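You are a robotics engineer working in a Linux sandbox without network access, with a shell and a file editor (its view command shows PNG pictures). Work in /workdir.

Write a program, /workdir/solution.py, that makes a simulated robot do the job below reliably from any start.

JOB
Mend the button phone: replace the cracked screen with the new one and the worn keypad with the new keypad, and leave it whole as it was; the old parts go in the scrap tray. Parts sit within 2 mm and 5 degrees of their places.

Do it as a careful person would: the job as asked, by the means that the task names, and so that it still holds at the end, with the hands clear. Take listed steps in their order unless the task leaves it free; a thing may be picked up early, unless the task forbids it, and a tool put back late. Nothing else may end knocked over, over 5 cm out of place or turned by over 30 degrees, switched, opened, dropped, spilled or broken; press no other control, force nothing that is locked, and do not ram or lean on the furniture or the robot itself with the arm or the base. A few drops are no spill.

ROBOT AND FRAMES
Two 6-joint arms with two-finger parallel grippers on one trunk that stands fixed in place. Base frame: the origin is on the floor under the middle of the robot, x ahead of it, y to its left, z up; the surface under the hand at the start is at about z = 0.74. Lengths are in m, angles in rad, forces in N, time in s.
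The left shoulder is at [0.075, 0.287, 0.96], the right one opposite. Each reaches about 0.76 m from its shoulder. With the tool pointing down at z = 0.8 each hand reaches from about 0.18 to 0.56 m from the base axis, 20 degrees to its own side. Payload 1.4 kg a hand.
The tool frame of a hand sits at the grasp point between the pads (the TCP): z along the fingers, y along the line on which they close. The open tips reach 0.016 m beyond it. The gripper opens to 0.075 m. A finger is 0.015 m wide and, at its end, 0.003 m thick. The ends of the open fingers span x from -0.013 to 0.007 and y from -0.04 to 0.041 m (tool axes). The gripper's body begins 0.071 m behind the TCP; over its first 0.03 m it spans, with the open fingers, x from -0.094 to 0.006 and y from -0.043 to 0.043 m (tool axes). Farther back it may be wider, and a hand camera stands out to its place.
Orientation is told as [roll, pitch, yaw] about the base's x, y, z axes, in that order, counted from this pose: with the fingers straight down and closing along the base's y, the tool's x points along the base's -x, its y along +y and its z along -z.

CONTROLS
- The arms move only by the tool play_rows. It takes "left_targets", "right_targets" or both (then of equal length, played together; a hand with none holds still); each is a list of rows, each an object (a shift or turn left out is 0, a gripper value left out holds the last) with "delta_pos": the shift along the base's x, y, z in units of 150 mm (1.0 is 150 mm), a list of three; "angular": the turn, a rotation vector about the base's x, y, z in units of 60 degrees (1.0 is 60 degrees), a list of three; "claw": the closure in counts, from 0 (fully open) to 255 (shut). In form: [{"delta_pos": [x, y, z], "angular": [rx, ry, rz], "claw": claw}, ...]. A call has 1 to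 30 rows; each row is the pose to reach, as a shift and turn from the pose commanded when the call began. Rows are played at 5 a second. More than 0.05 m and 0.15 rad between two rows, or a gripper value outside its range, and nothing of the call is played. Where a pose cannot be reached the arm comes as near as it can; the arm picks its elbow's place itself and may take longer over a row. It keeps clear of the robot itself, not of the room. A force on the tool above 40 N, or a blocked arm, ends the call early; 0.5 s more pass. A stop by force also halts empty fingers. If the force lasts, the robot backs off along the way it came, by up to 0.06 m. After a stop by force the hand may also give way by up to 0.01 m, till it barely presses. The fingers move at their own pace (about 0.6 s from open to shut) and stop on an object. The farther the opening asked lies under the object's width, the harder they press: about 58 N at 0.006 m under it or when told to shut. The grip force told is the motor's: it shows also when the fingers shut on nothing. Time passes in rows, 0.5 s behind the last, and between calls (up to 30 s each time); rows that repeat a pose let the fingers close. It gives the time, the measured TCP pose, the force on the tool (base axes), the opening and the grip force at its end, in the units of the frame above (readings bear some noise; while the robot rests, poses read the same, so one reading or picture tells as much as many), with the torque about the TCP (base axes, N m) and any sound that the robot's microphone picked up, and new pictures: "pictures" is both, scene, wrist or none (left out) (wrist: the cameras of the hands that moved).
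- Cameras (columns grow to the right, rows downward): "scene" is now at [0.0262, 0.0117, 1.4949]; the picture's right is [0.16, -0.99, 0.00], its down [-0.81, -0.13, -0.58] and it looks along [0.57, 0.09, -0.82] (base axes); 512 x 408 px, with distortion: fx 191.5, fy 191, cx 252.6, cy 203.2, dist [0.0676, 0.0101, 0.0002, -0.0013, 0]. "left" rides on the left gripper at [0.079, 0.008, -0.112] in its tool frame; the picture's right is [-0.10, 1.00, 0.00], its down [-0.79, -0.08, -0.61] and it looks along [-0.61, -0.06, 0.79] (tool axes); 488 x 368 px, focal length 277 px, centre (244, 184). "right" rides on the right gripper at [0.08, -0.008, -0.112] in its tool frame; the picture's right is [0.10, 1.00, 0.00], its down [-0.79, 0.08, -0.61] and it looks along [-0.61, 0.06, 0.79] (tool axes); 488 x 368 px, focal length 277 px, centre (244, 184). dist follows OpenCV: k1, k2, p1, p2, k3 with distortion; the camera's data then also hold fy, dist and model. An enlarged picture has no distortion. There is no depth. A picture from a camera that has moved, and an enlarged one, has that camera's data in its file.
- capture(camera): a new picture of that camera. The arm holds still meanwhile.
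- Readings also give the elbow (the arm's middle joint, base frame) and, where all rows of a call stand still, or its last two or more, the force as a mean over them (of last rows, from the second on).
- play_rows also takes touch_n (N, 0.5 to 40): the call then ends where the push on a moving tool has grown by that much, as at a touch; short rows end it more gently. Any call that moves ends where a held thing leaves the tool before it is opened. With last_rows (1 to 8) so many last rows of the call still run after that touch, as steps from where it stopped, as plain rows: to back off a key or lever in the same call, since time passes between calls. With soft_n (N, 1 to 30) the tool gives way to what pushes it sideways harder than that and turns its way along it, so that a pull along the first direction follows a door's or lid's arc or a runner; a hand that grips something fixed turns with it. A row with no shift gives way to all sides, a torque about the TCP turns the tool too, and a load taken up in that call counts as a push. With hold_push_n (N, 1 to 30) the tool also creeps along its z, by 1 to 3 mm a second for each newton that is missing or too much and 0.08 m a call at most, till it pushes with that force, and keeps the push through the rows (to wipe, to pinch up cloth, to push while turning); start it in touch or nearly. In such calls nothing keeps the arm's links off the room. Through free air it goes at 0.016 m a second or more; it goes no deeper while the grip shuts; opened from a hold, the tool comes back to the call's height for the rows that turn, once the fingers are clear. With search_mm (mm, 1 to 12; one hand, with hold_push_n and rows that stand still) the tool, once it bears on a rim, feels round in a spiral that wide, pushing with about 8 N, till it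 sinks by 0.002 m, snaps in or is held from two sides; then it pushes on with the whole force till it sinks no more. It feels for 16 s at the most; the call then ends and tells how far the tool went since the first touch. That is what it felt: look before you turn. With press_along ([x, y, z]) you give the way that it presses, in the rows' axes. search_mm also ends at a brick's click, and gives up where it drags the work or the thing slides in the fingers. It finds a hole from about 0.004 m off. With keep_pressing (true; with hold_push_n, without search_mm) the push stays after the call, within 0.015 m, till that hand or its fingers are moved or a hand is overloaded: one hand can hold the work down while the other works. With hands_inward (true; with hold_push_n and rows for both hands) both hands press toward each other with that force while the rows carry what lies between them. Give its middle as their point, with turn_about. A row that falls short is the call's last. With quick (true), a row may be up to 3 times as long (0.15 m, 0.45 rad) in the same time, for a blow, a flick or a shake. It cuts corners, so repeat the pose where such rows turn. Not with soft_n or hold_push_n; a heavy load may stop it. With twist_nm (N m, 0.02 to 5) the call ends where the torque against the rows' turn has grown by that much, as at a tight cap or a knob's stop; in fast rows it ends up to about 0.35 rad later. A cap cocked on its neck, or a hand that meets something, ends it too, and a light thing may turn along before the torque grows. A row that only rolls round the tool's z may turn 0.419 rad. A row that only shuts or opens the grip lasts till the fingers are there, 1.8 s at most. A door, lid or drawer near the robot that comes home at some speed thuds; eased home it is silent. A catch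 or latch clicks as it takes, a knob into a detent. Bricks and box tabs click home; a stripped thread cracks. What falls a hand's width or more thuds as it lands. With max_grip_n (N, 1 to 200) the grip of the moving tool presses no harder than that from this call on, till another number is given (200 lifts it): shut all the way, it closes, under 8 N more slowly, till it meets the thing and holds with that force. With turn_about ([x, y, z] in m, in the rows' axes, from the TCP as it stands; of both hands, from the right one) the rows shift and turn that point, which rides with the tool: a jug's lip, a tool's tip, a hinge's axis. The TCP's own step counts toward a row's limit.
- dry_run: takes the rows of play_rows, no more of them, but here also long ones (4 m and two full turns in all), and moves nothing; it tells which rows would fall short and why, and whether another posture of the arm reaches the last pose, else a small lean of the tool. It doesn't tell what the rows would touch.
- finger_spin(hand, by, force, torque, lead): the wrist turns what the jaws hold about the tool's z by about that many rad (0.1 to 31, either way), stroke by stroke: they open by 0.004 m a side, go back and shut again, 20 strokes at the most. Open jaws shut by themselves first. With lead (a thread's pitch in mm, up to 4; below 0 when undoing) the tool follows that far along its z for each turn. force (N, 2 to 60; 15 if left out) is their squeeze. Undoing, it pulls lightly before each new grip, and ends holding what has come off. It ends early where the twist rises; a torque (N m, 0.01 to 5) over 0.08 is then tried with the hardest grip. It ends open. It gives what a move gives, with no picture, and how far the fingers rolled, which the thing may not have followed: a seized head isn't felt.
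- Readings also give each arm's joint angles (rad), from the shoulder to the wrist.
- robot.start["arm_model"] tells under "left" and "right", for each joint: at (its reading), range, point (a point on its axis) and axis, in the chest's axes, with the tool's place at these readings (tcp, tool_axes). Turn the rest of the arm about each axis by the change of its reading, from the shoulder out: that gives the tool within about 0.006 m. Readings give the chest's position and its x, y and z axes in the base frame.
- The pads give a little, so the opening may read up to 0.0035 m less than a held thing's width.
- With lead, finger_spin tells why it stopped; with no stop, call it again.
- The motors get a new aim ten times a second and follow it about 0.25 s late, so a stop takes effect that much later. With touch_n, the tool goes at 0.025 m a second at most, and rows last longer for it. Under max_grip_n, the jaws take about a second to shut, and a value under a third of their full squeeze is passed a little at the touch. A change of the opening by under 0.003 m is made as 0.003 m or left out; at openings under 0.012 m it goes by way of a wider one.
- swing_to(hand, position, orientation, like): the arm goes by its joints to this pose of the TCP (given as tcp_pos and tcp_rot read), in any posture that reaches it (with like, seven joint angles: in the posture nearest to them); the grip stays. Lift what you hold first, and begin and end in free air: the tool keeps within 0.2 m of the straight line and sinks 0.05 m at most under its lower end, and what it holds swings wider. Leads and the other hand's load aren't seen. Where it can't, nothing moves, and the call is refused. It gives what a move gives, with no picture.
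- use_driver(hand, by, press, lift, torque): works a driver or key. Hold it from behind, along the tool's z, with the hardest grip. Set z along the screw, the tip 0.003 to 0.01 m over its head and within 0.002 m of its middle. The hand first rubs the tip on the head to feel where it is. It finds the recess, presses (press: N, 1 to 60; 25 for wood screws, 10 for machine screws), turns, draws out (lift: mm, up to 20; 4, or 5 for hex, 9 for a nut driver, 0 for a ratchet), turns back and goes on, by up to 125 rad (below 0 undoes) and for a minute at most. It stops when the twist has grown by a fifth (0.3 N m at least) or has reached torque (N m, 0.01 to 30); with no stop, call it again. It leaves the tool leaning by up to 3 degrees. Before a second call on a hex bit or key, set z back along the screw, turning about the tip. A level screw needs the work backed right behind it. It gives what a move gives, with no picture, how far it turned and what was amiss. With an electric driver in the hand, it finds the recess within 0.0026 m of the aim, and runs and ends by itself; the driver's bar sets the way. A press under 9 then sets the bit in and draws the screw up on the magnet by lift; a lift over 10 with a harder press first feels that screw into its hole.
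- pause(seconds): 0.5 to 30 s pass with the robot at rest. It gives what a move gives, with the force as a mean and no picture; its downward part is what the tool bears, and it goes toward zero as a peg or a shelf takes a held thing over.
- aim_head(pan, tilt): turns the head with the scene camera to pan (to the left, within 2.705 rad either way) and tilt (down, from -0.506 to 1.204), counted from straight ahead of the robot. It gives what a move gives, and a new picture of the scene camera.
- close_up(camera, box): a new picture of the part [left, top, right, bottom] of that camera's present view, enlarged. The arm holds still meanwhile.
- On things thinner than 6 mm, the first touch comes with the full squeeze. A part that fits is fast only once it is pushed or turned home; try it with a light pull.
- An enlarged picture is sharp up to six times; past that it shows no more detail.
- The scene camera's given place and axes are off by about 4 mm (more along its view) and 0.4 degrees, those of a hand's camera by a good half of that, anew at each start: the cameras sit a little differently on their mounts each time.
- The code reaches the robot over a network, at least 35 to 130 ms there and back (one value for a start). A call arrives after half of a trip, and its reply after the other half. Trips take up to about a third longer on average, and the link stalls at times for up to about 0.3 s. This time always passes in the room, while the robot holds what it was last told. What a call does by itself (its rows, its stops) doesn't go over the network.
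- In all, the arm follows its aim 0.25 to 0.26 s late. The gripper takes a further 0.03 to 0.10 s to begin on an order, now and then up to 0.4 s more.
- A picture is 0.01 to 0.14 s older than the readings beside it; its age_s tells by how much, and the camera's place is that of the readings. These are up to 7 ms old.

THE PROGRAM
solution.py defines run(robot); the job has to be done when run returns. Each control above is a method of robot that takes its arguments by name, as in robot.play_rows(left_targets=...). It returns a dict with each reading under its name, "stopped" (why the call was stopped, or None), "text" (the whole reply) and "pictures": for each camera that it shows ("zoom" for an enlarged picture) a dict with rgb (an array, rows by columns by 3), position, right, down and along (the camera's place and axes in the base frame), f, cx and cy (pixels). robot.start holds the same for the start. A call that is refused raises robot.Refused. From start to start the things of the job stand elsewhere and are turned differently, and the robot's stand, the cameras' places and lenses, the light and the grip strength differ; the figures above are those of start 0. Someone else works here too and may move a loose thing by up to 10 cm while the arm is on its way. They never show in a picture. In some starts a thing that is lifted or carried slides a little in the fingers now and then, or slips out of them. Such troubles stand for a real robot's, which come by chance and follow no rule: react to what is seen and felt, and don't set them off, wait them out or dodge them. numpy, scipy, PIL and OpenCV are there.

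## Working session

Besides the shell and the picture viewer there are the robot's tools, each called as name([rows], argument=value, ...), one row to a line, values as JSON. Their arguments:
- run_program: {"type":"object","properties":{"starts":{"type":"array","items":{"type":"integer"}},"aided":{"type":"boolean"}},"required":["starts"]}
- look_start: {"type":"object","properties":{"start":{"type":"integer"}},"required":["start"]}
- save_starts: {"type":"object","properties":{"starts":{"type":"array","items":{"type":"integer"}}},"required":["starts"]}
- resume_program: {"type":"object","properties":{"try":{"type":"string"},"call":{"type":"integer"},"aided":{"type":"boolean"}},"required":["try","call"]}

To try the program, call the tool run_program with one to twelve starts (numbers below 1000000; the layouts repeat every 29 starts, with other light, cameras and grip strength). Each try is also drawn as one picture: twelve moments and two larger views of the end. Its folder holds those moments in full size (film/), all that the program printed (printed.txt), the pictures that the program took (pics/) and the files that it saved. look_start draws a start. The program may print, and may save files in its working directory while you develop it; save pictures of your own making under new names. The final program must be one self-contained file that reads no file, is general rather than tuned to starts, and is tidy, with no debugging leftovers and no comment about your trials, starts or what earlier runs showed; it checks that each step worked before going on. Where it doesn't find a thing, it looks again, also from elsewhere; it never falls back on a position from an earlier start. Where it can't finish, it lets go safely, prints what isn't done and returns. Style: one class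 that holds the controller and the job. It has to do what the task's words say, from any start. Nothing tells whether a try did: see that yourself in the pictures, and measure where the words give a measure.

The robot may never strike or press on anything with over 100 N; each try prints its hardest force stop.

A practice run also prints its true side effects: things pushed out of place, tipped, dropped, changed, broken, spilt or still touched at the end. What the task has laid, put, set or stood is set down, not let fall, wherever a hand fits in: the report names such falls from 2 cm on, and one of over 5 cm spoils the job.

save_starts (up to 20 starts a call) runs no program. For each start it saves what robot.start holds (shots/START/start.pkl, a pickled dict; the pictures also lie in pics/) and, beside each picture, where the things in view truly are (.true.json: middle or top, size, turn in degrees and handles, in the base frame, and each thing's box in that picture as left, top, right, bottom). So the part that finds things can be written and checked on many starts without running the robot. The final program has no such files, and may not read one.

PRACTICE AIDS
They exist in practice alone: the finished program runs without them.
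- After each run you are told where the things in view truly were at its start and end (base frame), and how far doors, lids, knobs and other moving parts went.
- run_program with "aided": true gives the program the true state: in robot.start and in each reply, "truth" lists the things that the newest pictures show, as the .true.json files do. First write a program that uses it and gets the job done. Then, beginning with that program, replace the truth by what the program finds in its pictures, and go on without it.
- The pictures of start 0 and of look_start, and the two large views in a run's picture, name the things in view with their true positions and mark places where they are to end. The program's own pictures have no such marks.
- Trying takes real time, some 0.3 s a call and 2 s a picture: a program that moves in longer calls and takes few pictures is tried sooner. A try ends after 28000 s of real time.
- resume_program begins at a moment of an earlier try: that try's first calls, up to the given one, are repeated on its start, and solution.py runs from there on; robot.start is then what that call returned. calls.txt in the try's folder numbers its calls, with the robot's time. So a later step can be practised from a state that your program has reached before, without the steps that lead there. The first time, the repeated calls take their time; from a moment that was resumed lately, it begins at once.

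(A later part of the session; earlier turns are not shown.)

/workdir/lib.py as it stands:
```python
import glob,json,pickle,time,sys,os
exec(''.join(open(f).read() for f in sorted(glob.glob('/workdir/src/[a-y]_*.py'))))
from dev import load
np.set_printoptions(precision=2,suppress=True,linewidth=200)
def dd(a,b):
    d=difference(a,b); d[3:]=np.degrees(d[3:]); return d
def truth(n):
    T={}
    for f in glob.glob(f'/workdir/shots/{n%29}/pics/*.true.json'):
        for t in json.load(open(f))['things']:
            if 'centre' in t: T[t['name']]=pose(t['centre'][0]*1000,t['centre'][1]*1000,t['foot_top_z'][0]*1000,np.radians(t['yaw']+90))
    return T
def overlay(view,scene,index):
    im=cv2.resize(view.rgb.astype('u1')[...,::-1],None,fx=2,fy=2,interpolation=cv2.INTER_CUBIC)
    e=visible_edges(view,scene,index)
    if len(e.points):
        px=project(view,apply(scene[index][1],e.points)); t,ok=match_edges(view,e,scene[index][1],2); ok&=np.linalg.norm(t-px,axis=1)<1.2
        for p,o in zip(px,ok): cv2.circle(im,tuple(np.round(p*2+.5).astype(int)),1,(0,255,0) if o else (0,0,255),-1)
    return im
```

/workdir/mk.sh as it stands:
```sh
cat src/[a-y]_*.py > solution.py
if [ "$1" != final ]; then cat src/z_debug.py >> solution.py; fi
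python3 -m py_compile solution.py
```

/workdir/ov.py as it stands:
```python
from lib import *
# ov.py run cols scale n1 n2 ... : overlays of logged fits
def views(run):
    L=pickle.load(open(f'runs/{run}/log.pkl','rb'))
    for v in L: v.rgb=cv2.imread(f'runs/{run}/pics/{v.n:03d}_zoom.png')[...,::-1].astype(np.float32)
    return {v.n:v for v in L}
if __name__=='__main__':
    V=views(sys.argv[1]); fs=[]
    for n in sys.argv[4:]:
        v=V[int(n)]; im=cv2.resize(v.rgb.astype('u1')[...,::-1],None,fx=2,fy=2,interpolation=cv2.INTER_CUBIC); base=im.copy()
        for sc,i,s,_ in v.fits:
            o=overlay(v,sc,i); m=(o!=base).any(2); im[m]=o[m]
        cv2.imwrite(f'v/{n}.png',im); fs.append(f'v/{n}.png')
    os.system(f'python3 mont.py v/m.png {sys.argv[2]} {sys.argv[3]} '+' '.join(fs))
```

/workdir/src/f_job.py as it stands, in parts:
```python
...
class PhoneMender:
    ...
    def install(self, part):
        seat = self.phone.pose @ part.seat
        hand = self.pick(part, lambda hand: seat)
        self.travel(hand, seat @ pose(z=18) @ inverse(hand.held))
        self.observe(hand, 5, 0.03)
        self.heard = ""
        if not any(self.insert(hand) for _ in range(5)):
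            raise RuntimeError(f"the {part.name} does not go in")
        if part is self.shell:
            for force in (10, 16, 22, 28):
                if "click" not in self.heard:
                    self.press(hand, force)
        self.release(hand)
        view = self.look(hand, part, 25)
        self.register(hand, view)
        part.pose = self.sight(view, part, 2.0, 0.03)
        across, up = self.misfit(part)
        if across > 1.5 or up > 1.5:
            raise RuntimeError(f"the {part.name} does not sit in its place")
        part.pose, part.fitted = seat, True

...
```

```bash
cd /workdir; cat runs/013_start2/log.txt
```

```text
  spot - phone True [465.0 -25.7 739.2   0.0   0.0   0.2]
  spot - scrap tray True [ 469.0  172.5  739.7   -0.0   -0.0 -179.4]
  spot - new screen True [ 516.6 -197.8  752.6    0.0    0.0    2.2]
  spot - new keypad True [ 433.2 -200.4  753.0    0.0    0.0    2.1]
GRIP 5 front shell ('right', [0.18])
  sight 7 phone 0.99 [ 4.8 -2.7  0.1  0.1  0.1 -2.4]
 calib right [ 1.0 -0.8 -3.6 -0.1 -0.0  0.0] [-5.0  1.5 -0.1 -0.1 -0.1  2.4]
  sight 9 phone 0.97 [ 1.3 -1.3 -0.1  0.2 -0.1 -0.1]
  settle [-0.5  0.8  2.9  0.3 -0.3  0.3] 1 [-1.0  1.0  1.8  0.2 -0.4  0.2]
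  sight 12 phone 0.98 [-0.1 -0.4  0.3 -0.2 -0.0 -0.1]
  settle [-0.9  1.0  3.9  0.3 -0.0  0.3] 8 [ 0.2 -0.1  0.5 -0.2 -0.8 -0.0]
  sight 22 phone 0.98 [-0.1  1.1 -0.1  0.2 -0.0  0.1]
  settle [ 0.3 -1.1  0.6 -0.4 -0.7 -0.1] 8 [-0.3 -0.2 -0.6 -0.2 -0.8  0.0]
  sight 31 phone 0.98 [-0.4  0.7  0.1  0.0 -0.1  0.1]
  settle [ 0.1 -0.8 -0.7 -0.2 -0.8 -0.1] 2 [ 0.2 -0.3  0.2 -0.0 -0.6 -0.1]
  sight 34 phone 0.98 [ 0.1  0.1 -0.1  0.1  0.1  0.0]
  !! 40 play_rows None ['heard: pop']
  sight 41 front shell 0.90 [0.3 0.0 0.1 0.1 0.1 0.0]
 picked 41 w 49.0 corner [-5.9 -0.0  1.9] [ -0.2 -10.8  -0.1]
  lower 3 [-0.3, 0.4, 3.1] z 740.3
  press 0.5 [-0.4, -0.1, 0.0] [-0.4  0.3  0.4  0.0  0.0  0.1]
  sight 50 front shell 0.97 [ 0.1  0.3  1.0  0.2 -0.1 -0.0]
GRIP 50 cracked screen ('left', [0.38])
  sight 54 phone 0.89 [ 4.7  3.2 -0.6  1.6  2.1  0.6]
 calib left [-1.6  2.2 -1.5 -0.1  0.0 -0.0] [-7.6 -0.7 -0.7 -1.6 -2.1 -0.6]
  sight 56 phone 0.91 [ 2.7  0.1 -1.5 -0.1 -0.1  0.4]
  settle [-0.9 -1.8  4.4 -0.4 -0.1 -0.1] 1 [-0.9 -0.3 -2.1 -0.1 -0.3 -0.0]
  sight 59 phone 0.93 [-0.6 -0.5 -0.0 -0.1 -0.0 -0.1]
  settle [ 0.9 -0.9  4.3 -0.4 -0.4  0.1] 6 [-0.6  0.2  0.3  0.2 -0.6  0.0]
  sight 67 phone 0.92 [-1.1 -1.3 -0.1 -0.0  0.1 -0.1]
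  settle [ 0.4  1.6  0.4  0.2 -0.7  0.1] 2 [-0.0  0.7  0.2 -0.1 -0.6 -0.1]
  sight 70 phone 0.93 [-0.0 -0.1  0.1 -0.1  0.0 -0.1]
  sight 73 cracked screen 0.87 [-0.2 -0.0 -0.0 -0.1 -0.0  0.0]
 picked 73 w 40.3 corner [-3.8  0.0  0.8] [ -0.2 -22.4  -0.0]
  sight 76 scrap tray 1.00 [-2.2 -0.2 -4.4 -0.2  1.0 -0.3]
  lower 4 [-0.1, 0.2, 3.4] z 739.9
  press 0.5 [0.0, 0.0, 0.8] [-0.1 -1.2  0.2 -0.1  0.0 -0.1]
  sight 85 cracked screen 0.96 [ 0.2 -0.5  0.0 -0.6  0.9 -0.0]
GRIP 85 worn keypad ('left', [0.18])
  sight 88 phone 0.96 [-0.2  0.3  2.5 -0.0 -0.3 -0.2]
  settle [-0.2  0.8  0.3 -0.0 -0.1  0.0] 0 [-0.2  0.8  0.3 -0.0 -0.1  0.0]
  sight 90 phone 0.91 [-0.6  0.2 -1.0  0.1  0.0 -0.0]
  settle [-0.9  0.6  0.1  0.0 -0.0  0.0] 4 [-0.6  0.5 -0.1  0.0  0.1  0.0]
  sight 96 phone 0.91 [ 0.4  0.4 -0.1  0.0  0.1  0.1]
  sight 99 worn keypad 0.88 [-0.5 -0.0  0.6  0.2 -0.1  0.0]
 picked 99 w 40.3 corner [-4.5  0.0  2.5] [ -0.2 -10.6  -0.1]
  sight 102 scrap tray 0.91 [ 2.2  1.6 -0.7 -0.5  1.2  0.2]
  lower 2 [0.5, -0.3, 3.5] z 740.9
  press 0.5 [0.9, -1.0, 1.3] [-0.0 -0.5  0.1  0.0 -0.0 -0.1]
  sight 110 worn keypad 0.71 [-0.3 -1.5 -0.4 -0.3  0.8 -0.3]
GRIP 110 new screen ('right', [0.23])
  spot 114 new screen True [ 0.7 -2.3 -0.9  0.0  0.0 -0.2]
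  settle [-0.2 -0.4  2.6 -0.1  0.1 -0.0] 1 [-0.5  1.0  0.8  0.0 -0.2  0.1]
  sight 117 new screen 0.93 [ 0.2 -0.5  0.4 -0.2  0.3 -0.1]
  settle [ 1.3  0.3  4.0  0.1 -0.4  0.1] 6 [ 0.0 -0.5 -0.3 -0.3 -0.6  0.0]
  sight 125 new screen 0.97 [ 0.2 -0.6 -0.4 -0.2  0.3  0.0]
  sight 128 new screen 0.96 [-0.2 -0.1  0.3 -0.3  0.5 -0.1]
 picked 128 w 40.3 corner [-5.7  0.1  0.4] [  0.0 -14.0  -0.0]
  sight 131 new screen 1.00 [-0.0  0.0  0.0 -0.0  0.1 -0.0]
  sight 131 phone 1.00 [-0.4 -0.0  0.0 -0.1  0.2 -0.0]
  sight 133 new screen 1.00 [-0.0 -0.0  0.0 -0.0  0.0  0.0]
  sight 133 phone 0.99 [-0.0  0.3 -0.2  0.1 -0.0  0.1]
  sight 135 new screen 1.00 [ 0.0  0.0 -0.0  0.0 -0.0  0.0]
  sight 135 phone 1.00 [ 0.2 -0.2  0.1 -0.0 -0.1 -0.0]
  settle [-0.3 -0.7  1.7  0.1  0.2  0.1] 2 [0.8 0.1 0.6 0.3 0.0 0.0]
  settle [0.8 0.1 4.0 0.3 0.0 0.0] 8 [-0.7 -0.6 -0.9  0.4  0.2  0.0]
  sight 146 new screen 1.00 [ 0.0  0.0 -0.0 -0.0  0.0 -0.0]
  sight 146 phone 0.97 [ 0.4 -0.2  0.4  0.2 -0.0 -0.1]
  settle [-1.0 -0.3 -1.3  0.2  0.3  0.1] 8 [-0.4  0.3  0.6  0.3  0.2 -0.2]
  sight 155 new screen 1.00 [-0.0 -0.0 -0.0  0.0  0.0  0.0]
  sight 155 phone 1.00 [-0.2 -0.2 -0.0 -0.1  0.0 -0.1]
  settle [-0.2  0.5  0.6  0.4  0.2 -0.1] 8 [ 2.4  1.4  3.1  0.4 -0.3  0.1]
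  sight 164 new screen 1.00 [-0.0  0.0  0.0 -0.0  0.0 -0.0]
  sight 164 phone 1.00 [ 0.2 -0.1 -0.2 -0.0 -0.0  0.1]
  settle [ 2.2  1.4  3.3  0.4 -0.2 -0.0] 8 [-0.6 -1.5 -0.9 -0.1  0.2 -0.1]
  sight 173 new screen 1.00 [ 0.0  0.0 -0.0  0.0 -0.3  0.0]
  sight 173 phone 1.00 [ 0.4 -0.4 -0.3 -0.0  0.0 -0.2]
  press 4 [0.3, 0.0, 3.1] [-0.5  0.1 -0.8 -0.1 -0.1  0.1]
  sight 178 new screen 0.99 [ 0.1  0.0 -0.1 -0.0 -0.1 -0.0]
  sight 178 phone 1.00 [-0.4 -0.2 -0.5 -0.1  0.0  0.1]
 MISFIT 178 new screen [0.4 0.6] [-0.3 -0.2  0.3  0.3 -0.4 -0.1] [0.496, -0.03, 0.769] 1
  press 0.5 [-1.4, -1.2, 0.2] [ 0.1  0.4  0.5  0.0  0.1 -0.0]
  sight 182 phone 0.90 [ 1.0 -0.3  1.2  0.1  0.0 -0.3]
  sight 182 new screen 0.99 [-0.0  0.0 -0.1 -0.2  0.6  0.1]
 MISFIT 182 new screen [0.4 0.3] [-0.4 -0.1  0.2  0.1  0.2 -0.1] [0.496, -0.03, 0.769] 0
GRIP 182 new keypad ('right', [0.18])
  spot 185 new keypad True [-0.5 -2.5 -1.9  0.0  0.0 -0.0]
  settle [-1.2 -0.7  2.1 -0.1  0.2 -0.2] 0 [-1.2 -0.7  2.1 -0.1  0.2 -0.2]
  sight 187 new keypad 0.88 [-0.3 -0.3 -0.4 -0.3  0.2  0.0]
  settle [-1.2 -0.4  3.7 -0.1  0.2  0.2] 2 [ 0.2  0.1  0.1  0.3 -0.8  0.0]
  sight 191 new keypad 0.86 [ 0.3  0.4  0.1 -0.2  0.2  0.0]
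  sight 194 new keypad 0.82 [ 0.5 -0.1  0.3 -1.0 -0.0 -0.1]
 picked 194 w 40.3 corner [-6.1  0.1  0.9] [  1.3 -11.2  -0.0]
  sight 197 new keypad 0.88 [-0.0 -0.0  0.1 -0.0 -0.1  0.0]
  sight 197 phone 1.00 [-1.5  1.6 -0.6 -0.0  0.2  0.3]
  sight 199 new keypad 0.89 [-0.0 -0.0  0.0 -0.0  0.1 -0.0]
  sight 199 phone 0.96 [-0.4  0.6 -0.5  0.0 -0.1  0.0]
  settle [ 0.6 -0.9  2.8 -0.1  0.1 -0.0] 2 [-0.2  0.0 -1.3  0.4  0.2 -0.0]
  settle [-0.2  0.0  2.1  0.4  0.2 -0.0] 8 [-0.2 -0.5 -0.7  0.4  0.0 -0.0]
  sight 210 new keypad 0.89 [-0.1  0.0 -0.0  0.1  0.4  0.0]
  sight 210 phone 0.99 [ 0.6 -0.5  0.4 -0.0  0.1 -0.0]
  settle [-0.9 -0.1 -1.1  0.6  0.3  0.0] 1 [-0.2  0.1  0.4  0.6  0.3  0.0]
  sight 212 new keypad 0.93 [ 0.0  0.0 -0.0 -0.0 -0.1  0.1]
  sight 212 phone 0.94 [ 0.3 -0.1  0.0  0.0 -0.0 -0.0]
  press 4 [0.1, 0.2, 3.3] [-0.3  0.1 -0.5 -0.1  0.0  0.1]
  sight 217 new keypad 0.93 [ 0.1  0.0 -0.1  0.1  0.0 -0.0]
  sight 217 phone 0.96 [-0.3 -0.1 -0.8 -0.1  0.0  0.1]
 MISFIT 217 new keypad [0.1 0.7] [ 0.1  0.0  0.4  0.7 -0.2 -0.1] [0.444, -0.03, 0.771] 1
  press 0.5 [1.0, 0.0, 0.2] [0.0 0.4 0.7 0.0 0.0 0.0]
  sight 221 phone 0.92 [ 0.2  0.2  1.3  0.0  0.0 -0.1]
  sight 221 new keypad 0.90 [-0.1 -0.1 -0.1 -0.6  0.3  0.1]
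 MISFIT 221 new keypad [0.1 0.3] [-0.1 -0.1  0.2  0.1  0.1 -0.1] [0.444, -0.03, 0.77] 0
GRIP 221 front shell ('right', [0.18])
  spot 223 front shell True [-0.2 -0.3 -1.0  0.0  0.0  0.1]
  settle [ 0.6  0.8  3.3  0.2  0.0 -0.1] 3 [-0.5 -1.0 -0.6  0.1  0.2 -0.1]
  sight 228 front shell 0.96 [ 0.6 -0.4 -0.2  0.3 -0.3 -0.1]
  settle [-1.0 -0.5  2.2 -0.0  0.2  0.0] 8 [-0.2 -0.2 -0.2  0.3 -0.1  0.0]
  sight 238 front shell 0.95 [-0.1  0.2  0.1  0.4 -0.3  0.0]
  sight 241 front shell 0.96 [ 0.1  0.0  0.0  0.3 -0.4  0.2]
 picked 241 w 49.0 corner [-6.0 -0.0  1.6] [ -0.1 -10.0  -0.1]
  sight 244 front shell 0.87 [-0.1 -0.1  0.0  0.0  0.1 -0.0]
  sight 244 phone 0.92 [ 0.2 -1.3 -0.7  0.1  0.0 -0.1]
  sight 246 front shell 0.93 [ 0.0  0.0 -0.1  0.0 -0.1  0.1]
  sight 246 phone 0.81 [ 0.4 -0.4  0.0 -0.0 -0.0 -0.1]
  settle [-0.7  1.3  2.3 -0.0 -0.1  0.1] 6 [-0.5  0.6 -0.9 -0.7 -0.8 -0.2]
  settle [-0.5  0.6  5.1 -0.7 -0.8 -0.2] 8 [ 0.6 -0.2  1.5 -0.8 -1.2  0.1]
  sight 261 front shell 0.92 [-0.1 -0.1  0.1 -0.1  0.2 -0.1]
  sight 261 phone 0.80 [-0.9  1.2 -0.1  0.0 -0.1  0.2]
  settle [ 1.5 -1.4  1.8 -1.0 -0.8 -0.2] 5 [ 0.0  0.2  0.4 -0.8 -0.8 -0.3]
  sight 267 front shell 0.91 [-0.0 -0.0 -0.0  0.1  0.2 -0.0]
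  sight 267 phone 0.84 [-0.2  0.8  0.3 -0.0 -0.1  0.1]
  settle [ 0.3 -0.7  0.0 -0.7 -0.5 -0.4] 8 [ 0.8  0.5  1.6 -0.3 -0.5  0.1]
  sight 276 front shell 0.96 [-0.0  0.1 -0.0 -0.1  0.0  0.1]
  sight 276 phone 0.77 [-0.1 -0.2 -0.3  0.2  0.1  0.0]
  settle [ 0.9  0.9  1.9 -0.5 -0.5  0.2] 1 [-0.2  0.0 -0.1 -0.8 -0.4  0.1]
  sight 278 front shell 0.95 [-0.0  0.0  0.1  0.0  0.1  0.0]
  sight 278 phone 0.73 [ 0.1 -0.3  0.1 -0.2 -0.1 -0.1]
  press 4 [1.5, 1.3, 5.0] [-0.3 -0.1 -0.5  0.0  0.0  0.0]
  sight 283 front shell 0.98 [-0.1 -0.0  0.1  0.1  0.1 -0.0]
  sight 283 phone 0.76 [-0.2  0.4 -0.1  0.0  0.1  0.3]
 MISFIT 283 front shell [0.3 2.0] [-0.3  0.1  1.1 -0.2 -0.7 -0.3] [0.47, -0.03, 0.771] 1
  press 10 [-0.4, -0.1, 8.0] [-0.6 -0.6 -1.7 -0.1  0.2 -0.0]
  press 16 [-1.1, -0.7, 14.5] [-0.5 -0.0 -0.8 -0.1  0.0 -0.0]
  !! 286 play_rows None ['heard: snap']
  press 22 [1.2, 0.6, 21.6] [-0.1 -0.3 -2.3  0.0  0.0  0.0]
  press 28 [-0.7, 0.7, 27.0] [-1.4 -2.0 -2.7 -0.3  0.3 -0.1]
  press 0.5 [-1.2, -0.7, 2.9] [ 3.8  1.7  6.1  0.6 -0.8 -0.2]
  sight 291 phone 0.83 [ 0.5 -0.1  1.0  0.1 -0.3 -0.2]
  sight 291 front shell 0.98 [ 0.1  0.0 -1.0  0.1  0.7  0.1]
 MISFIT 291 front shell [0.3 0.2] [-0.2  0.2  0.2 -0.1 -0.0 -0.2] [0.47, -0.03, 0.77] 0
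```

```bash
cd /workdir && sed -i 's/"click" not in self.heard/"snap" not in self.heard/' src/f_job.py && bash mk.sh && python3 ov.py 013_start2 3 0.4 110 155 212 221 278 291
```

```text
[ WARN:0@0.231] global loadsave.cpp:275 findDecoder imread_('runs/013_start2/pics/007_zoom.png'): can't open/read file: check file path/integrity
Traceback (most recent call last):
  File "/workdir/ov.py", line 8, in <module>
    V=views(sys.argv[1]); fs=[]
  File "/workdir/ov.py", line 5, in views
    for v in L: v.rgb=cv2.imread(f'runs/{run}/pics/{v.n:03d}_zoom.png')[...,::-1].astype(np.float32)
                      ~~~~~~~~~~~~~~~~~~~~~~~~~~~~~~~~~~~~~~~~~~~~~~~~~^^^^^^^^^^
TypeError: 'NoneType' object is not subscriptable
```

View /workdir/v/m.png

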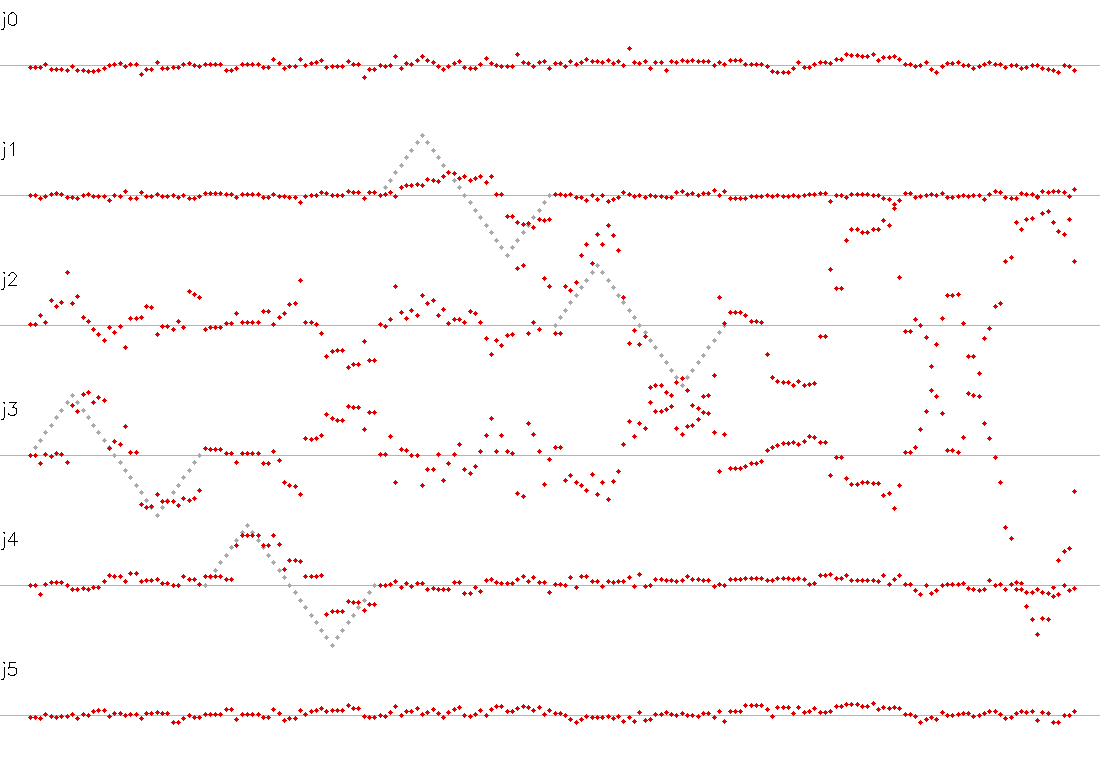

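run_program(starts=[0,1,3,5,6,8,10,12], aided=true)

```text
start 0: the program ran to its end; ended at 441 s after 407 calls; force stops 0; side effects: mend shell is still touched; picture: runs/014_start0/film.png
truly, at the start (base frame, m): new screen middle [0.49, -0.216, 0.756], turned -124.0 degrees; new keypad middle [0.421, -0.169, 0.757], turned -124.0 degrees; front shell middle [0.47, -0.03, 0.77], turned -90.0 degrees; cracked screen middle [0.496, -0.03, 0.769], turned -90.0 degrees; worn keypad middle [0.444, -0.03, 0.77], turned -90.0 degrees; mend scrap top [0.475, 0.17, 0.744], turned -90.0 degrees; small parts mat middle [0.455, -0.193, 0.746], turned -124.0 degrees; press plate middle [0.445, -0.442, 0.756], turned -90.0 degrees; thumb nut middle [0.547, -0.37, 0.747], turned 0.0 degrees; scrap tray middle [0.475, 0.17, 0.752], turned -90.0 degrees; thumb nut middle [0.547, -0.425, 0.747], turned 0.0 degrees; thumb nut middle [0.547, -0.48, 0.747], turned 0.0 degrees; thumb nut middle [0.547, -0.535, 0.747], turned 0.0 degrees
truly, at the end (base frame, m): new screen middle [0.496, -0.03, 0.769], turned -90.0 degrees; new keypad middle [0.444, -0.03, 0.77], turned -90.0 degrees; front shell middle [0.483, -0.019, 0.789], turned -90.0 degrees; cracked screen middle [0.512, 0.17, 0.747], turned -106.0 degrees; worn keypad middle [0.444, 0.171, 0.748], turned -109.0 degrees; mend scrap top [0.476, 0.172, 0.744], turned -90.0 degrees; small parts mat middle [0.455, -0.193, 0.746], turned -124.0 degrees; scrap tray middle [0.476, 0.172, 0.752], turned -90.0 degrees; leaflet middle [0.743, 0.003, 0.873], turned -71.0 degrees; thumb nut middle [0.547, -0.37, 0.747], turned 0.0 degrees; press plate middle [0.445, -0.442, 0.756], turned -90.0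 degrees
CRASH py", line 824, in insert
    self.move(hand, over(high))
    ~~~~~~~~~^^^^^^^^^^^^^^^^^^
  File "solution.py", line 547, in move
    self.play(hand, commands + commands[-1:], **options)
    ~~~~~~~~~^^^^^^^^^^^^^^^^^^^^^^^^^^^^^^^^^^^^^^^^^^^
  File "solution.py", line 537, in play
    raise RuntimeError(f"the {hand.name} hand was stopped: {stopped}")
RuntimeError: the right hand was stopped: stopped in row 3 (right hand): the held thing left the tool; the commanded pose is now the measured one

start 1: the program ran to its end; ended at 337 s after 316 calls; force stops 0; side effects: none; picture: runs/014_start1/film.png
truly, at the start (base frame, m): new screen middle [0.455, -0.23, 0.756], turned -115.0 degrees; new keypad middle [0.379, -0.194, 0.757], turned -115.0 degrees; front shell middle [0.47, -0.03, 0.77], turned -90.0 degrees; cracked screen middle [0.496, -0.03, 0.769], turned -90.0 degrees; worn keypad middle [0.444, -0.03, 0.77], turned -90.0 degrees; mend scrap top [0.475, 0.17, 0.744], turned -90.0 degrees; small parts mat middle [0.417, -0.212, 0.746], turned -115.0 degrees; scrap tray middle [0.475, 0.17, 0.752], turned -90.0 degrees; thumb nut middle [0.547, -0.37, 0.747], turned 0.0 degrees; press plate middle [0.445, -0.442, 0.756], turned -90.0 degrees; thumb nut middle [0.547, -0.425, 0.747], turned 0.0 degrees; leaflet middle [0.706, -0.162, 0.873], turned -86.0 degrees; thumb nut middle [0.547, -0.48, 0.747], turned 0.0 degrees
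truly, at the end (base frame, m): new screen middle [0.496, -0.03, 0.769], turned -90.0 degrees; new keypad middle [0.444, -0.03, 0.77], turned -90.0 degrees; front shell middle [0.47, -0.03, 0.77], turned -90.0 degrees; cracked screen middle [0.512, 0.169, 0.747], turned -106.0 degrees; worn keypad middle [0.444, 0.169, 0.748], turned -108.0 degrees; mend scrap top [0.475, 0.17, 0.744], turned -90.0 degrees; press plate middle [0.445, -0.442, 0.756], turned -90.0 degrees; small parts mat middle [0.417, -0.212, 0.746], turned -115.0 degrees; thumb nut middle [0.547, -0.425, 0.747], turned 0.0 degrees; thumb nut middle [0.547, -0.37, 0.747], turned 0.0 degrees; thumb nut middle [0.547, -0.48, 0.747], turned 0.0 degrees; press base middle [0.445, -0.65, 0.767], turned -90.0 degrees; thumb nut middle [0.547, -0.535, 0.747], turned 0.0 degrees; scrap tray middle [0.475, 0.17, 0.752], turned -90.0 degrees

start 3: the program ran to its end; ended at 321 s after 305 calls; force stops 0; side effects: none; picture: runs/014_start3/film.png
truly, at the start (base frame, m): new screen middle [0.55, -0.328, 0.756], turned -110.0 degrees; new keypad middle [0.471, -0.298, 0.757], turned -110.0 degrees; front shell middle [0.47, -0.13, 0.77], turned -90.0 degrees; cracked screen middle [0.496, -0.13, 0.769], turned -90.0 degrees; worn keypad middle [0.444, -0.13, 0.77], turned -90.0 degrees; mend scrap top [0.475, 0.07, 0.744], turned -90.0 degrees; scrap tray middle [0.475, 0.07, 0.752], turned -90.0 degrees; press plate middle [0.445, -0.542, 0.756], turned -90.0 degrees; press base middle [0.445, -0.75, 0.767], turned -90.0 degrees; thumb nut middle [0.547, -0.525, 0.747], turned 0.0 degrees; thumb nut middle [0.547, -0.47, 0.747], turned 0.0 degrees; thumb nut middle [0.547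, -0.58, 0.747], turned 0.0 degrees; thumb nut middle [0.547, -0.635, 0.747], turned 0.0 degrees; small parts mat middle [0.511, -0.313, 0.746], turned -110.0 degrees
truly, at the end (base frame, m): new screen middle [0.496, -0.13, 0.769], turned -90.0 degrees; new keypad middle [0.444, -0.13, 0.77], turned -90.0 degrees; front shell middle [0.47, -0.13, 0.77], turned -90.0 degrees; cracked screen middle [0.51, 0.073, 0.747], turned -51.0 degrees; worn keypad middle [0.44, 0.072, 0.748], turned -46.0 degrees; mend scrap top [0.473, 0.073, 0.744], turned -90.0 degrees; press plate middle [0.445, -0.542, 0.756], turned -90.0 degrees; small parts mat middle [0.511, -0.313, 0.746], turned -110.0 degrees; thumb nut middle [0.547, -0.47, 0.747], turned 0.0 degrees; thumb nut middle [0.547, -0.525, 0.747], turned 0.0 degrees; thumb nut middle [0.547, -0.58, 0.747], turned 0.0 degrees; scrap tray middle [0.473, 0.073, 0.752], turned -90.0 degrees

start 5: the program ran to its end; ended at 63 s after 43 calls; force stops 0; side effects: mend old screen is still touched; picture: runs/014_start5/film.png
truly, at the start (base frame, m): new screen middle [0.484, -0.294, 0.756], turned -115.0 degrees; new keypad middle [0.408, -0.258, 0.757], turned -115.0 degrees; front shell middle [0.47, -0.13, 0.77], turned -90.0 degrees; cracked screen middle [0.496, -0.13, 0.769], turned -90.0 degrees; worn keypad middle [0.444, -0.13, 0.77], turned -90.0 degrees; mend scrap top [0.475, 0.07, 0.744], turned -90.0 degrees; small parts mat middle [0.446, -0.276, 0.746], turned -115.0 degrees; scrap tray middle [0.475, 0.07, 0.752], turned -90.0 degrees; press plate middle [0.445, -0.542, 0.756], turned -90.0 degrees; thumb nut middle [0.547, -0.47, 0.747], turned 0.0 degrees; thumb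 nut middle [0.547, -0.525, 0.747], turned 0.0 degrees
truly, at the end (base frame, m): new screen middle [0.484, -0.294, 0.756], turned -115.0 degrees; new keypad middle [0.408, -0.258, 0.757], turned -115.0 degrees; front shell middle [0.326, -0.034, 0.744], turned -90.0 degrees; cracked screen middle [0.496, -0.13, 0.769], turned -90.0 degrees; worn keypad middle [0.444, -0.13, 0.77], turned -90.0 degrees; mend scrap top [0.475, 0.07, 0.744], turned -90.0 degrees; small parts mat middle [0.446, -0.276, 0.746], turned -115.0 degrees; scrap tray middle [0.475, 0.07, 0.752], turned -90.0 degrees; leaflet middle [0.731, -0.032, 0.873], turned -99.0 degrees; thumb nut middle [0.547, -0.47, 0.747], turned 0.0 degrees; press plate middle [0.445, -0.542, 0.756], turned -90.0 degrees
CRASH ~~~~^^^^^^^^^^^^^^^^^^^^^^^^^^^^^
  File "solution.py", line 798, in scrap
    hand = self.pick(part, lambda hand: self.tray_spot(hand, along))
  File "solution.py", line 925, in pick
    h=super().pick(p,*a); say(' picked',s.robot.n,'w %.1f'%s.width(h),'corner',apply(inverse(h.held),[6.2,0,0]),dd(inverse(h.held)@DOWN,np.eye(4))[3:]); return h
  File "solution.py", line 752, in pick
    raise RuntimeError(f"the fingers missed the {part.name}")
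RuntimeError: the fingers missed the cracked screen

start 6: the program ran to its end; ended at 299 s after 265 calls; force stops 0; side effects: none; picture: runs/014_start6/film.png
truly, at the start (base frame, m): new screen middle [0.392, -0.159, 0.756], turned -62.0 degrees; new keypad middle [0.318, -0.198, 0.757], turned -62.0 degrees; front shell middle [0.47, -0.03, 0.77], turned -90.0 degrees; cracked screen middle [0.496, -0.03, 0.769], turned -90.0 degrees; worn keypad middle [0.444, -0.03, 0.77], turned -90.0 degrees; mend scrap top [0.475, 0.17, 0.744], turned -90.0 degrees; small parts mat middle [0.355, -0.178, 0.746], turned -62.0 degrees; scrap tray middle [0.475, 0.17, 0.752], turned -90.0 degrees; press plate middle [0.445, -0.442, 0.756], turned -90.0 degrees; thumb nut middle [0.547, -0.425, 0.747], turned 0.0 degrees; leaflet middle [0.673, 0.066, 0.873], turned -89.0 degrees; thumb nut middle [0.547, -0.48, 0.747], turned 0.0 degrees
truly, at the end (base frame, m): new screen middle [0.496, -0.03, 0.769], turned -90.0 degrees; new keypad middle [0.444, -0.03, 0.77], turned -90.0 degrees; front shell middle [0.47, -0.03, 0.77], turned -90.0 degrees; cracked screen middle [0.511, 0.173, 0.747], turned -106.0 degrees; worn keypad middle [0.443, 0.169, 0.748], turned -109.0 degrees; mend scrap top [0.475, 0.17, 0.744], turned -90.0 degrees; press plate middle [0.445, -0.442, 0.756], turned -90.0 degrees; small parts mat middle [0.355, -0.178, 0.746], turned -62.0 degrees; thumb nut middle [0.547, -0.37, 0.747], turned 0.0 degrees; thumb nut middle [0.547, -0.425, 0.747], turned 0.0 degrees; thumb nut middle [0.547, -0.48, 0.747], turned 0.0 degrees; press base middle [0.445, -0.65, 0.767], turned -90.0 degrees; thumb nut middle [0.547, -0.535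, 0.747], turned 0.0 degrees; scrap tray middle [0.475, 0.17, 0.752], turned -90.0 degrees

start 8: the program ran to its end; ended at 316 s after 281 calls; force stops 0; side effects: none; picture: runs/014_start8/film.png
truly, at the start (base frame, m): new screen middle [0.535, -0.35, 0.756], turned -111.0 degrees; new keypad middle [0.457, -0.32, 0.757], turned -111.0 degrees; front shell middle [0.47, -0.13, 0.77], turned -90.0 degrees; cracked screen middle [0.496, -0.13, 0.769], turned -90.0 degrees; worn keypad middle [0.444, -0.13, 0.77], turned -90.0 degrees; mend scrap top [0.475, 0.07, 0.744], turned -90.0 degrees; scrap tray middle [0.475, 0.07, 0.752], turned -90.0 degrees; press plate middle [0.445, -0.542, 0.756], turned -90.0 degrees; press base middle [0.445, -0.75, 0.767], turned -90.0 degrees; thumb nut middle [0.547, -0.525, 0.747], turned 0.0 degrees; thumb nut middle [0.547, -0.47, 0.747], turned 0.0 degrees; small parts mat middle [0.496, -0.335, 0.746], turned -111.0 degrees; thumb nut middle [0.547, -0.58, 0.747], turned 0.0 degrees; thumb nut middle [0.547, -0.635, 0.747], turned 0.0 degrees
truly, at the end (base frame, m): new screen middle [0.496, -0.13, 0.769], turned -90.0 degrees; new keypad middle [0.444, -0.13, 0.77], turned -90.0 degrees; front shell middle [0.47, -0.13, 0.77], turned -90.0 degrees; cracked screen middle [0.512, 0.074, 0.747], turned -51.0 degrees; worn keypad middle [0.441, 0.072, 0.748], turned -46.0 degrees; mend scrap top [0.475, 0.07, 0.744], turned -90.0 degrees; press plate middle [0.445, -0.542, 0.756], turned -90.0 degrees; small parts mat middle [0.496, -0.335, 0.746], turned -111.0 degrees; thumb nut middle [0.547, -0.47, 0.747], turned 0.0 degrees; thumb nut middle [0.547, -0.525, 0.747], turned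 0.0 degrees; thumb nut middle [0.547, -0.58, 0.747], turned 0.0 degrees

start 10: the program ran to its end; ended at 500 s after 433 calls; force stops 0; side effects: none; picture: runs/014_start10/film.png
truly, at the start (base frame, m): new screen middle [0.484, -0.174, 0.756], turned -99.0 degrees; new keypad middle [0.401, -0.161, 0.757], turned -99.0 degrees; front shell middle [0.52, 0.02, 0.77], turned -90.0 degrees; cracked screen middle [0.546, 0.02, 0.769], turned -90.0 degrees; worn keypad middle [0.494, 0.02, 0.77], turned -90.0 degrees; mend scrap top [0.525, 0.22, 0.744], turned -90.0 degrees; small parts mat middle [0.443, -0.168, 0.746], turned -99.0 degrees; scrap tray middle [0.525, 0.22, 0.752], turned -90.0 degrees; press plate middle [0.495, -0.392, 0.756], turned -90.0 degrees; thumb nut middle [0.597, -0.32, 0.747], turned 0.0 degrees; thumb nut middle [0.597, -0.375, 0.747], turned 0.0 degrees
truly, at the end (base frame, m): new screen middle [0.546, 0.02, 0.769], turned -90.0 degrees; new keypad middle [0.494, 0.02, 0.77], turned -90.0 degrees; front shell middle [0.52, 0.02, 0.77], turned -90.0 degrees; cracked screen middle [0.563, 0.221, 0.747], turned -98.0 degrees; worn keypad middle [0.494, 0.221, 0.748], turned -99.0 degrees; mend scrap top [0.525, 0.221, 0.744], turned -90.0 degrees; press plate middle [0.495, -0.392, 0.756], turned -90.0 degrees; small parts mat middle [0.443, -0.168, 0.746], turned -99.0 degrees; press base middle [0.495, -0.6, 0.767], turned -90.0 degrees; scrap tray middle [0.525, 0.221, 0.752], turned -90.0 degrees; thumb nut middle [0.597, -0.375, 0.747], turned 0.0 degrees; thumb nut middle [0.597, -0.43, 0.747], turned 0.0 degrees; thumb nut middle [0.597, -0.32, 0.747], turned 0.0 degrees; thumb nut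 middle [0.597, -0.485, 0.747], turned 0.0 degrees

start 12: the program ran to its end; ended at 42 s after 26 calls; force stops 0; side effects: none; picture: runs/014_start12/film.png
truly, at the start (base frame, m): new screen middle [0.536, -0.114, 0.756], turned -68.0 degrees; new keypad middle [0.457, -0.145, 0.757], turned -68.0 degrees; front shell middle [0.52, 0.07, 0.77], turned -90.0 degrees; cracked screen middle [0.546, 0.07, 0.769], turned -90.0 degrees; worn keypad middle [0.494, 0.07, 0.77], turned -90.0 degrees; mend scrap top [0.525, 0.27, 0.744], turned -90.0 degrees; scrap tray middle [0.525, 0.27, 0.752], turned -90.0 degrees; press base middle [0.495, -0.55, 0.767], turned -90.0 degrees; press plate middle [0.495, -0.342, 0.756], turned -90.0 degrees; thumb nut middle [0.597, -0.435, 0.747], turned 0.0 degrees; thumb nut middle [0.597, -0.38, 0.747], turned 0.0 degrees; thumb nut middle [0.597, -0.325, 0.747], turned 0.0 degrees; glued phone middle [0.47, -0.74, 0.745], turned -90.0 degrees; thumb nut middle [0.597, -0.27, 0.747], turned 0.0 degrees; small parts mat middle [0.497, -0.13, 0.746], turned -68.0 degrees
truly, at the end (base frame, m): new screen middle [0.536, -0.114, 0.756], turned -68.0 degrees; new keypad middle [0.457, -0.145, 0.757], turned -68.0 degrees; front shell middle [0.38, 0.163, 0.744], turned -92.0 degrees; cracked screen middle [0.546, 0.07, 0.769], turned -90.0 degrees; worn keypad middle [0.494, 0.07, 0.77], turned -90.0 degrees; mend scrap top [0.525, 0.27, 0.744], turned -90.0 degrees; scrap tray middle [0.525, 0.27, 0.752], turned -90.0 degrees; press plate middle [0.495, -0.342, 0.756], turned -90.0 degrees; small parts mat middle [0.497, -0.13, 0.746], turned -68.0 degrees; press base middle [0.495, -0.55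, 0.767], turned -90.0 degrees; thumb nut middle [0.597, -0.38, 0.747], turned 0.0 degrees; thumb nut middle [0.597, -0.435, 0.747], turned 0.0 degrees; thumb nut middle [0.597, -0.325, 0.747], turned 0.0 degrees; thumb nut middle [0.597, -0.27, 0.747], turned 0.0 degrees
CRASH l
    self.move(hand, above, goal, **options)
    ~~~~~~~~~^^^^^^^^^^^^^^^^^^^^^^^^^^^^^^
  File "solution.py", line 547, in move
    self.play(hand, commands + commands[-1:], **options)
    ~~~~~~~~~^^^^^^^^^^^^^^^^^^^^^^^^^^^^^^^^^^^^^^^^^^^
  File "solution.py", line 537, in play
    raise RuntimeError(f"the {hand.name} hand was stopped: {stopped}")
RuntimeError: the left hand was stopped: stopped in row 12 (left hand): the held thing left the tool; the commanded pose is now the measured one
```

```bash
cd /workdir; ls runs/014_start5/pics | grep png | tr '\n' ' '; ls runs/013_start2/pics | grep -c png;  ls runs/013_start2/pics | grep png | head -8 | tr '\n' ' '; echo; tail -n 14 runs/014_start5/log.txt | head -6; grep -A9 "GRIP.*cracked" runs/014_start5/log.txt | cut -c1-150; echo; grep -B6 CRASH runs/014_start12/log.txt| cut -c1-150; echo; sed -n '/GRIP [0-9][0-9][0-9] front/,$p' runs/014_start0/log.txt | grep -v "sight.*front shell" | cut -c1-150 | head -60; grep -h MISFIT runs/014_start10/log.txt
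```

```text
000_left.png 000_right.png 000_scene.png 003_scene.png 004_zoom.png 005_zoom.png 008_zoom.png 010_zoom.png 013_zoom.png 018_zoom.png 026_zoom.png 037_zoom.png 041_zoom.png 044_zoom.png 049_zoom.png 63
000_left.png 000_right.png 000_scene.png 003_scene.png 004_zoom.png 005_zoom.png 008_zoom.png 010_zoom.png 
  sight 35 phone 0.91 [ 1.4 -0.2  0.5  0.7 -0.1  0.4]
  settle [-0.4  0.4  0.4  0.0  0.1  0.1] 0 [-0.4  0.4  0.4  0.0  0.1  0.1]
  sight 37 phone 0.91 [-0.3 -0.4  0.2 -0.0  0.1  0.0]
  settle [-0.2  0.2  2.1  0.0 -0.0  0.0] 3 [ 0.4  0.1  0.4  0.2 -0.5 -0.0]
  sight 42 phone 0.92 [ 0.3  0.3 -0.1  0.0 -0.1  0.1]
CRASH ~~~~^^^^^^^^^^^^^^^^^^^^^^^^^^^^^
GRIP 32 cracked screen ('right', [0.48])
  sight 35 phone 0.91 [ 1.4 -0.2  0.5  0.7 -0.1  0.4]
  settle [-0.4  0.4  0.4  0.0  0.1  0.1] 0 [-0.4  0.4  0.4  0.0  0.1  0.1]
  sight 37 phone 0.91 [-0.3 -0.4  0.2 -0.0  0.1  0.0]
  settle [-0.2  0.2  2.1  0.0 -0.0  0.0] 3 [ 0.4  0.1  0.4  0.2 -0.5 -0.0]
  sight 42 phone 0.92 [ 0.3  0.3 -0.1  0.0 -0.1  0.1]
CRASH ~~~~^^^^^^^^^^^^^^^^^^^^^^^^^^^^^
  File "solution.py", line 798, in scrap
    hand = self.pick(part, lambda hand: self.tray_spot(hand, along))
  File "solution.py", line 925, in pick

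  settle [ 0.3 -1.1  3.7 -0.2 -0.3  0.0] 3 [-0.4 -0.4 -0.2 -0.1 -0.2 -0.1]
  sight 16 phone 0.98 [-0.1 -1.2  0.3 -0.1 -0.0 -0.1]
  !! 22 play_rows None ['heard: pop']
  sight 23 front shell 0.97 [ 0.2 -0.0 -0.1  0.1 -0.1  0.0]
 picked 23 w 49.0 corner [-4.9  0.0  1.1] [ -0.3 -13.4   0.0]
  !! 25 play_rows stopped in row 12 (left hand): the held thing left the tool; the commanded pose is now the measured one []
CRASH l

GRIP 239 front shell ('right', [0.18])
  spot 241 front shell False 
  spot - front shell True [-54.7  64.1  -1.2   0.0   0.0   1.6]
GRIP 246 front shell ('right', [0.18])
  spot 249 front shell True [ 3.0 -4.2  2.2  0.0  0.0  0.2]
  settle [ 0.2  1.7  3.7  0.4  0.0 -0.0] 1 [-0.4  1.0  1.8  0.2  0.1 -0.1]
  settle [-0.9  0.3  5.8  0.2  0.0 -0.1] 8 [-0.6  2.9  5.0  1.3  0.2 -0.1]
  settle [-0.3  2.7  5.4  1.3  0.2 -0.2] 8 [-0.6  3.3  5.3  1.4  0.0  0.1]
  settle [ 0.1  2.9  5.3  1.4  0.0 -0.0] 8 [ 0.8  2.7  5.3  1.4  0.0 -0.1]
  settle [ 0.3  2.8  5.2  1.4  0.0 -0.0] 8 [ 0.3  2.5  4.8  1.3  0.0 -0.0]
 picked 292 w 48.7 corner [-4.4  0.0  7.0] [ 1.7 -9.3 -0.6]
  sight 295 phone 0.89 [ 1.1 -0.5 -0.6 -0.0 -0.4 -0.0]
  sight 297 phone 0.92 [ 0.6 -0.3  0.4 -0.0 -0.2  0.0]
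  sight 299 phone 0.94 [-0.4  0.1 -0.2  0.1  0.1 -0.1]
  sight 301 phone 0.91 [ 0.1 -0.1 -0.1 -0.0 -0.0  0.0]
  settle [ 0.6  3.2  8.5 -0.0  0.1  0.2] 8 [ 1.6  1.8  2.9 -2.2 -0.4  0.4]
  settle [ 1.6  1.8  8.9 -2.2 -0.4  0.4] 8 [ 0.9  1.7  3.5 -2.7 -1.0  0.7]
  sight 318 phone 0.79 [-1.7  1.9  0.4  0.1  0.3  0.3]
  settle [ 2.3 -0.2  3.1 -2.8 -1.2  0.3] 8 [ 0.5  1.4  3.8 -2.8 -0.4  0.3]
  sight 327 phone 0.84 [ 0.1 -0.1  0.1  0.1  0.2 -0.1]
  settle [ 0.3  1.6  3.7 -2.7 -0.5  0.5] 8 [ 0.4  1.2  3.6 -3.8 -1.0  0.4]
  sight 336 phone 0.77 [ 0.0 -0.1  0.2 -0.1 -0.0  0.0]
  settle [ 0.4  1.3  3.4 -3.8 -1.0  0.5] 8 [ 0.2  1.6  3.8 -4.4 -0.8  0.6]
  sight 345 phone 0.78 [-0.2  0.2  0.1  0.1  0.1 -0.0]
  press 4 [-0.2, -1.0, 1.9] [-1.8 -0.9 -3.2 -0.6  0.8 -0.0]
  sight 350 phone 0.78 [ 0.1  0.1 -0.0  0.1 -0.0 -0.1]
 MISFIT 350 front shell [0.6 5.4] [-0.5  0.4  3.0 -5.0 -0.2  0.6] [0.47, -0.03, 0.773] 5
  sight 352 phone 0.86 [ 0.9 -1.5  0.2  0.1 -0.0 -0.0]
  sight 354 phone 0.88 [ 0.5 -0.0  0.0 -0.0 -0.1 -0.1]
  sight 356 phone 0.88 [ 0.0 -0.1 -0.0 -0.0  0.0 -0.0]
  settle [-3.5  1.8 -1.0 -0.8  1.0  0.2] 8 [ 0.7  0.9  3.3 -2.8  0.0  0.5]
  settle [ 0.7  0.9  9.3 -2.8  0.0  0.5] 8 [ 0.4  1.7  4.2 -3.7 -0.1  0.4]
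  sight 373 phone 0.80 [-1.3  1.8 -0.1 -0.2  0.0  0.2]
  settle [ 1.5 -0.2  4.4 -3.6 -0.1  0.2] 8 [ 1.7  1.3  3.8 -3.8  0.0  0.4]
  sight 382 phone 0.83 [-0.0 -0.9  0.1 -0.0  0.0  0.1]
  settle [ 1.7  2.2  3.7 -3.8  0.0  0.3] 8 [ 1.2  2.1  4.2 -4.7  0.5  0.5]
  sight 391 phone 0.80 [ 0.3  0.6  0.1  0.1 -0.1  0.0]
  settle [ 1.0  1.6  4.1 -4.8  0.5  0.6] 8 [ 1.5  1.6  4.9 -6.3  1.3  0.5]
  sight 400 phone 0.83 [ 0.6  0.2  0.4  0.0  0.2 -0.1]
  press 4 [1.1, 0.6, 3.8] [-1.6 -0.4 -1.5 -0.4  1.0  0.0]
  sight 405 phone 0.83 [-2.4 -1.0  0.0 -0.3  0.3  0.1]
 MISFIT 405 front shell [6.9 6.7] [ 5.5  4.0  3.2 -6.4  0.7  0.9] [0.476, -0.025, 0.773] 7
  !! 406 play_rows stopped in row 3 (right hand): the held thing left the tool; the commanded pose is now the measured one []
CRASH py", line 824, in insert
    self.move(hand, over(high))
    ~~~~~~~~~^^^^^^^^^^^^^^^^^^
  File "solution.py", line 547, in move
    self.play(hand, commands + commands[-1:], **options)
    ~~~~~~~~~^^^^^^^^^^^^^^^^^^^^^^^^^^^^^^^^^^^^^^^^^^^
  File "solution.py", line 537, in play
    raise RuntimeError(f"the {hand.name} hand was stopped: {stopped}")
RuntimeError: the right hand was stopped: stopped in row 3 (right hand): the held thing left the tool; the commanded pose is now the measured one

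 MISFIT 179 new screen [0.7 0.3] [-0.6 -0.3  0.2  0.1  0.2  0.2] [0.546, 0.02, 0.769] 0
 MISFIT 183 new screen [0.7 0.3] [-0.6 -0.2  0.1  0.0  0.3  0.1] [0.546, 0.02, 0.769] 0
 MISFIT 242 new keypad [0.6 3.1] [ 0.1  0.6  2.6  1.0 -0.3  0.3] [0.494, 0.02, 0.773] 1
 MISFIT 268 new keypad [0.5 3.3] [-0.3 -0.3  2.6  1.1  0.6  0.3] [0.494, 0.019, 0.773] 1
 MISFIT 310 new keypad [0.3 2.6] [ 0.2 -0.2  2.3  0.6 -0.1  0.1] [0.494, 0.02, 0.773] 1
 MISFIT 335 new keypad [0.1 1.6] [-0.1 -0.0  1.0  1.7  0.0  0.3] [0.494, 0.02, 0.771] 2
 MISFIT 364 new keypad [0.2 0.5] [-0.2 -0.1  0.3  0.3  0.1  0.2] [0.494, 0.02, 0.771] 0
 MISFIT 368 new keypad [0.4 0.4] [-0.4 -0.2  0.3 -0.1  0.3  0.1] [0.494, 0.02, 0.77] 0
 MISFIT 424 front shell [0.4 2.1] [-0.4  0.3  1.4 -0.8 -0.3 -0.2] [0.52, 0.02, 0.771] 0
 MISFIT 431 front shell [0.3 0.5] [-0.2  0.1  0.3 -0.5 -0.0 -0.2] [0.52, 0.02, 0.77] 0
```

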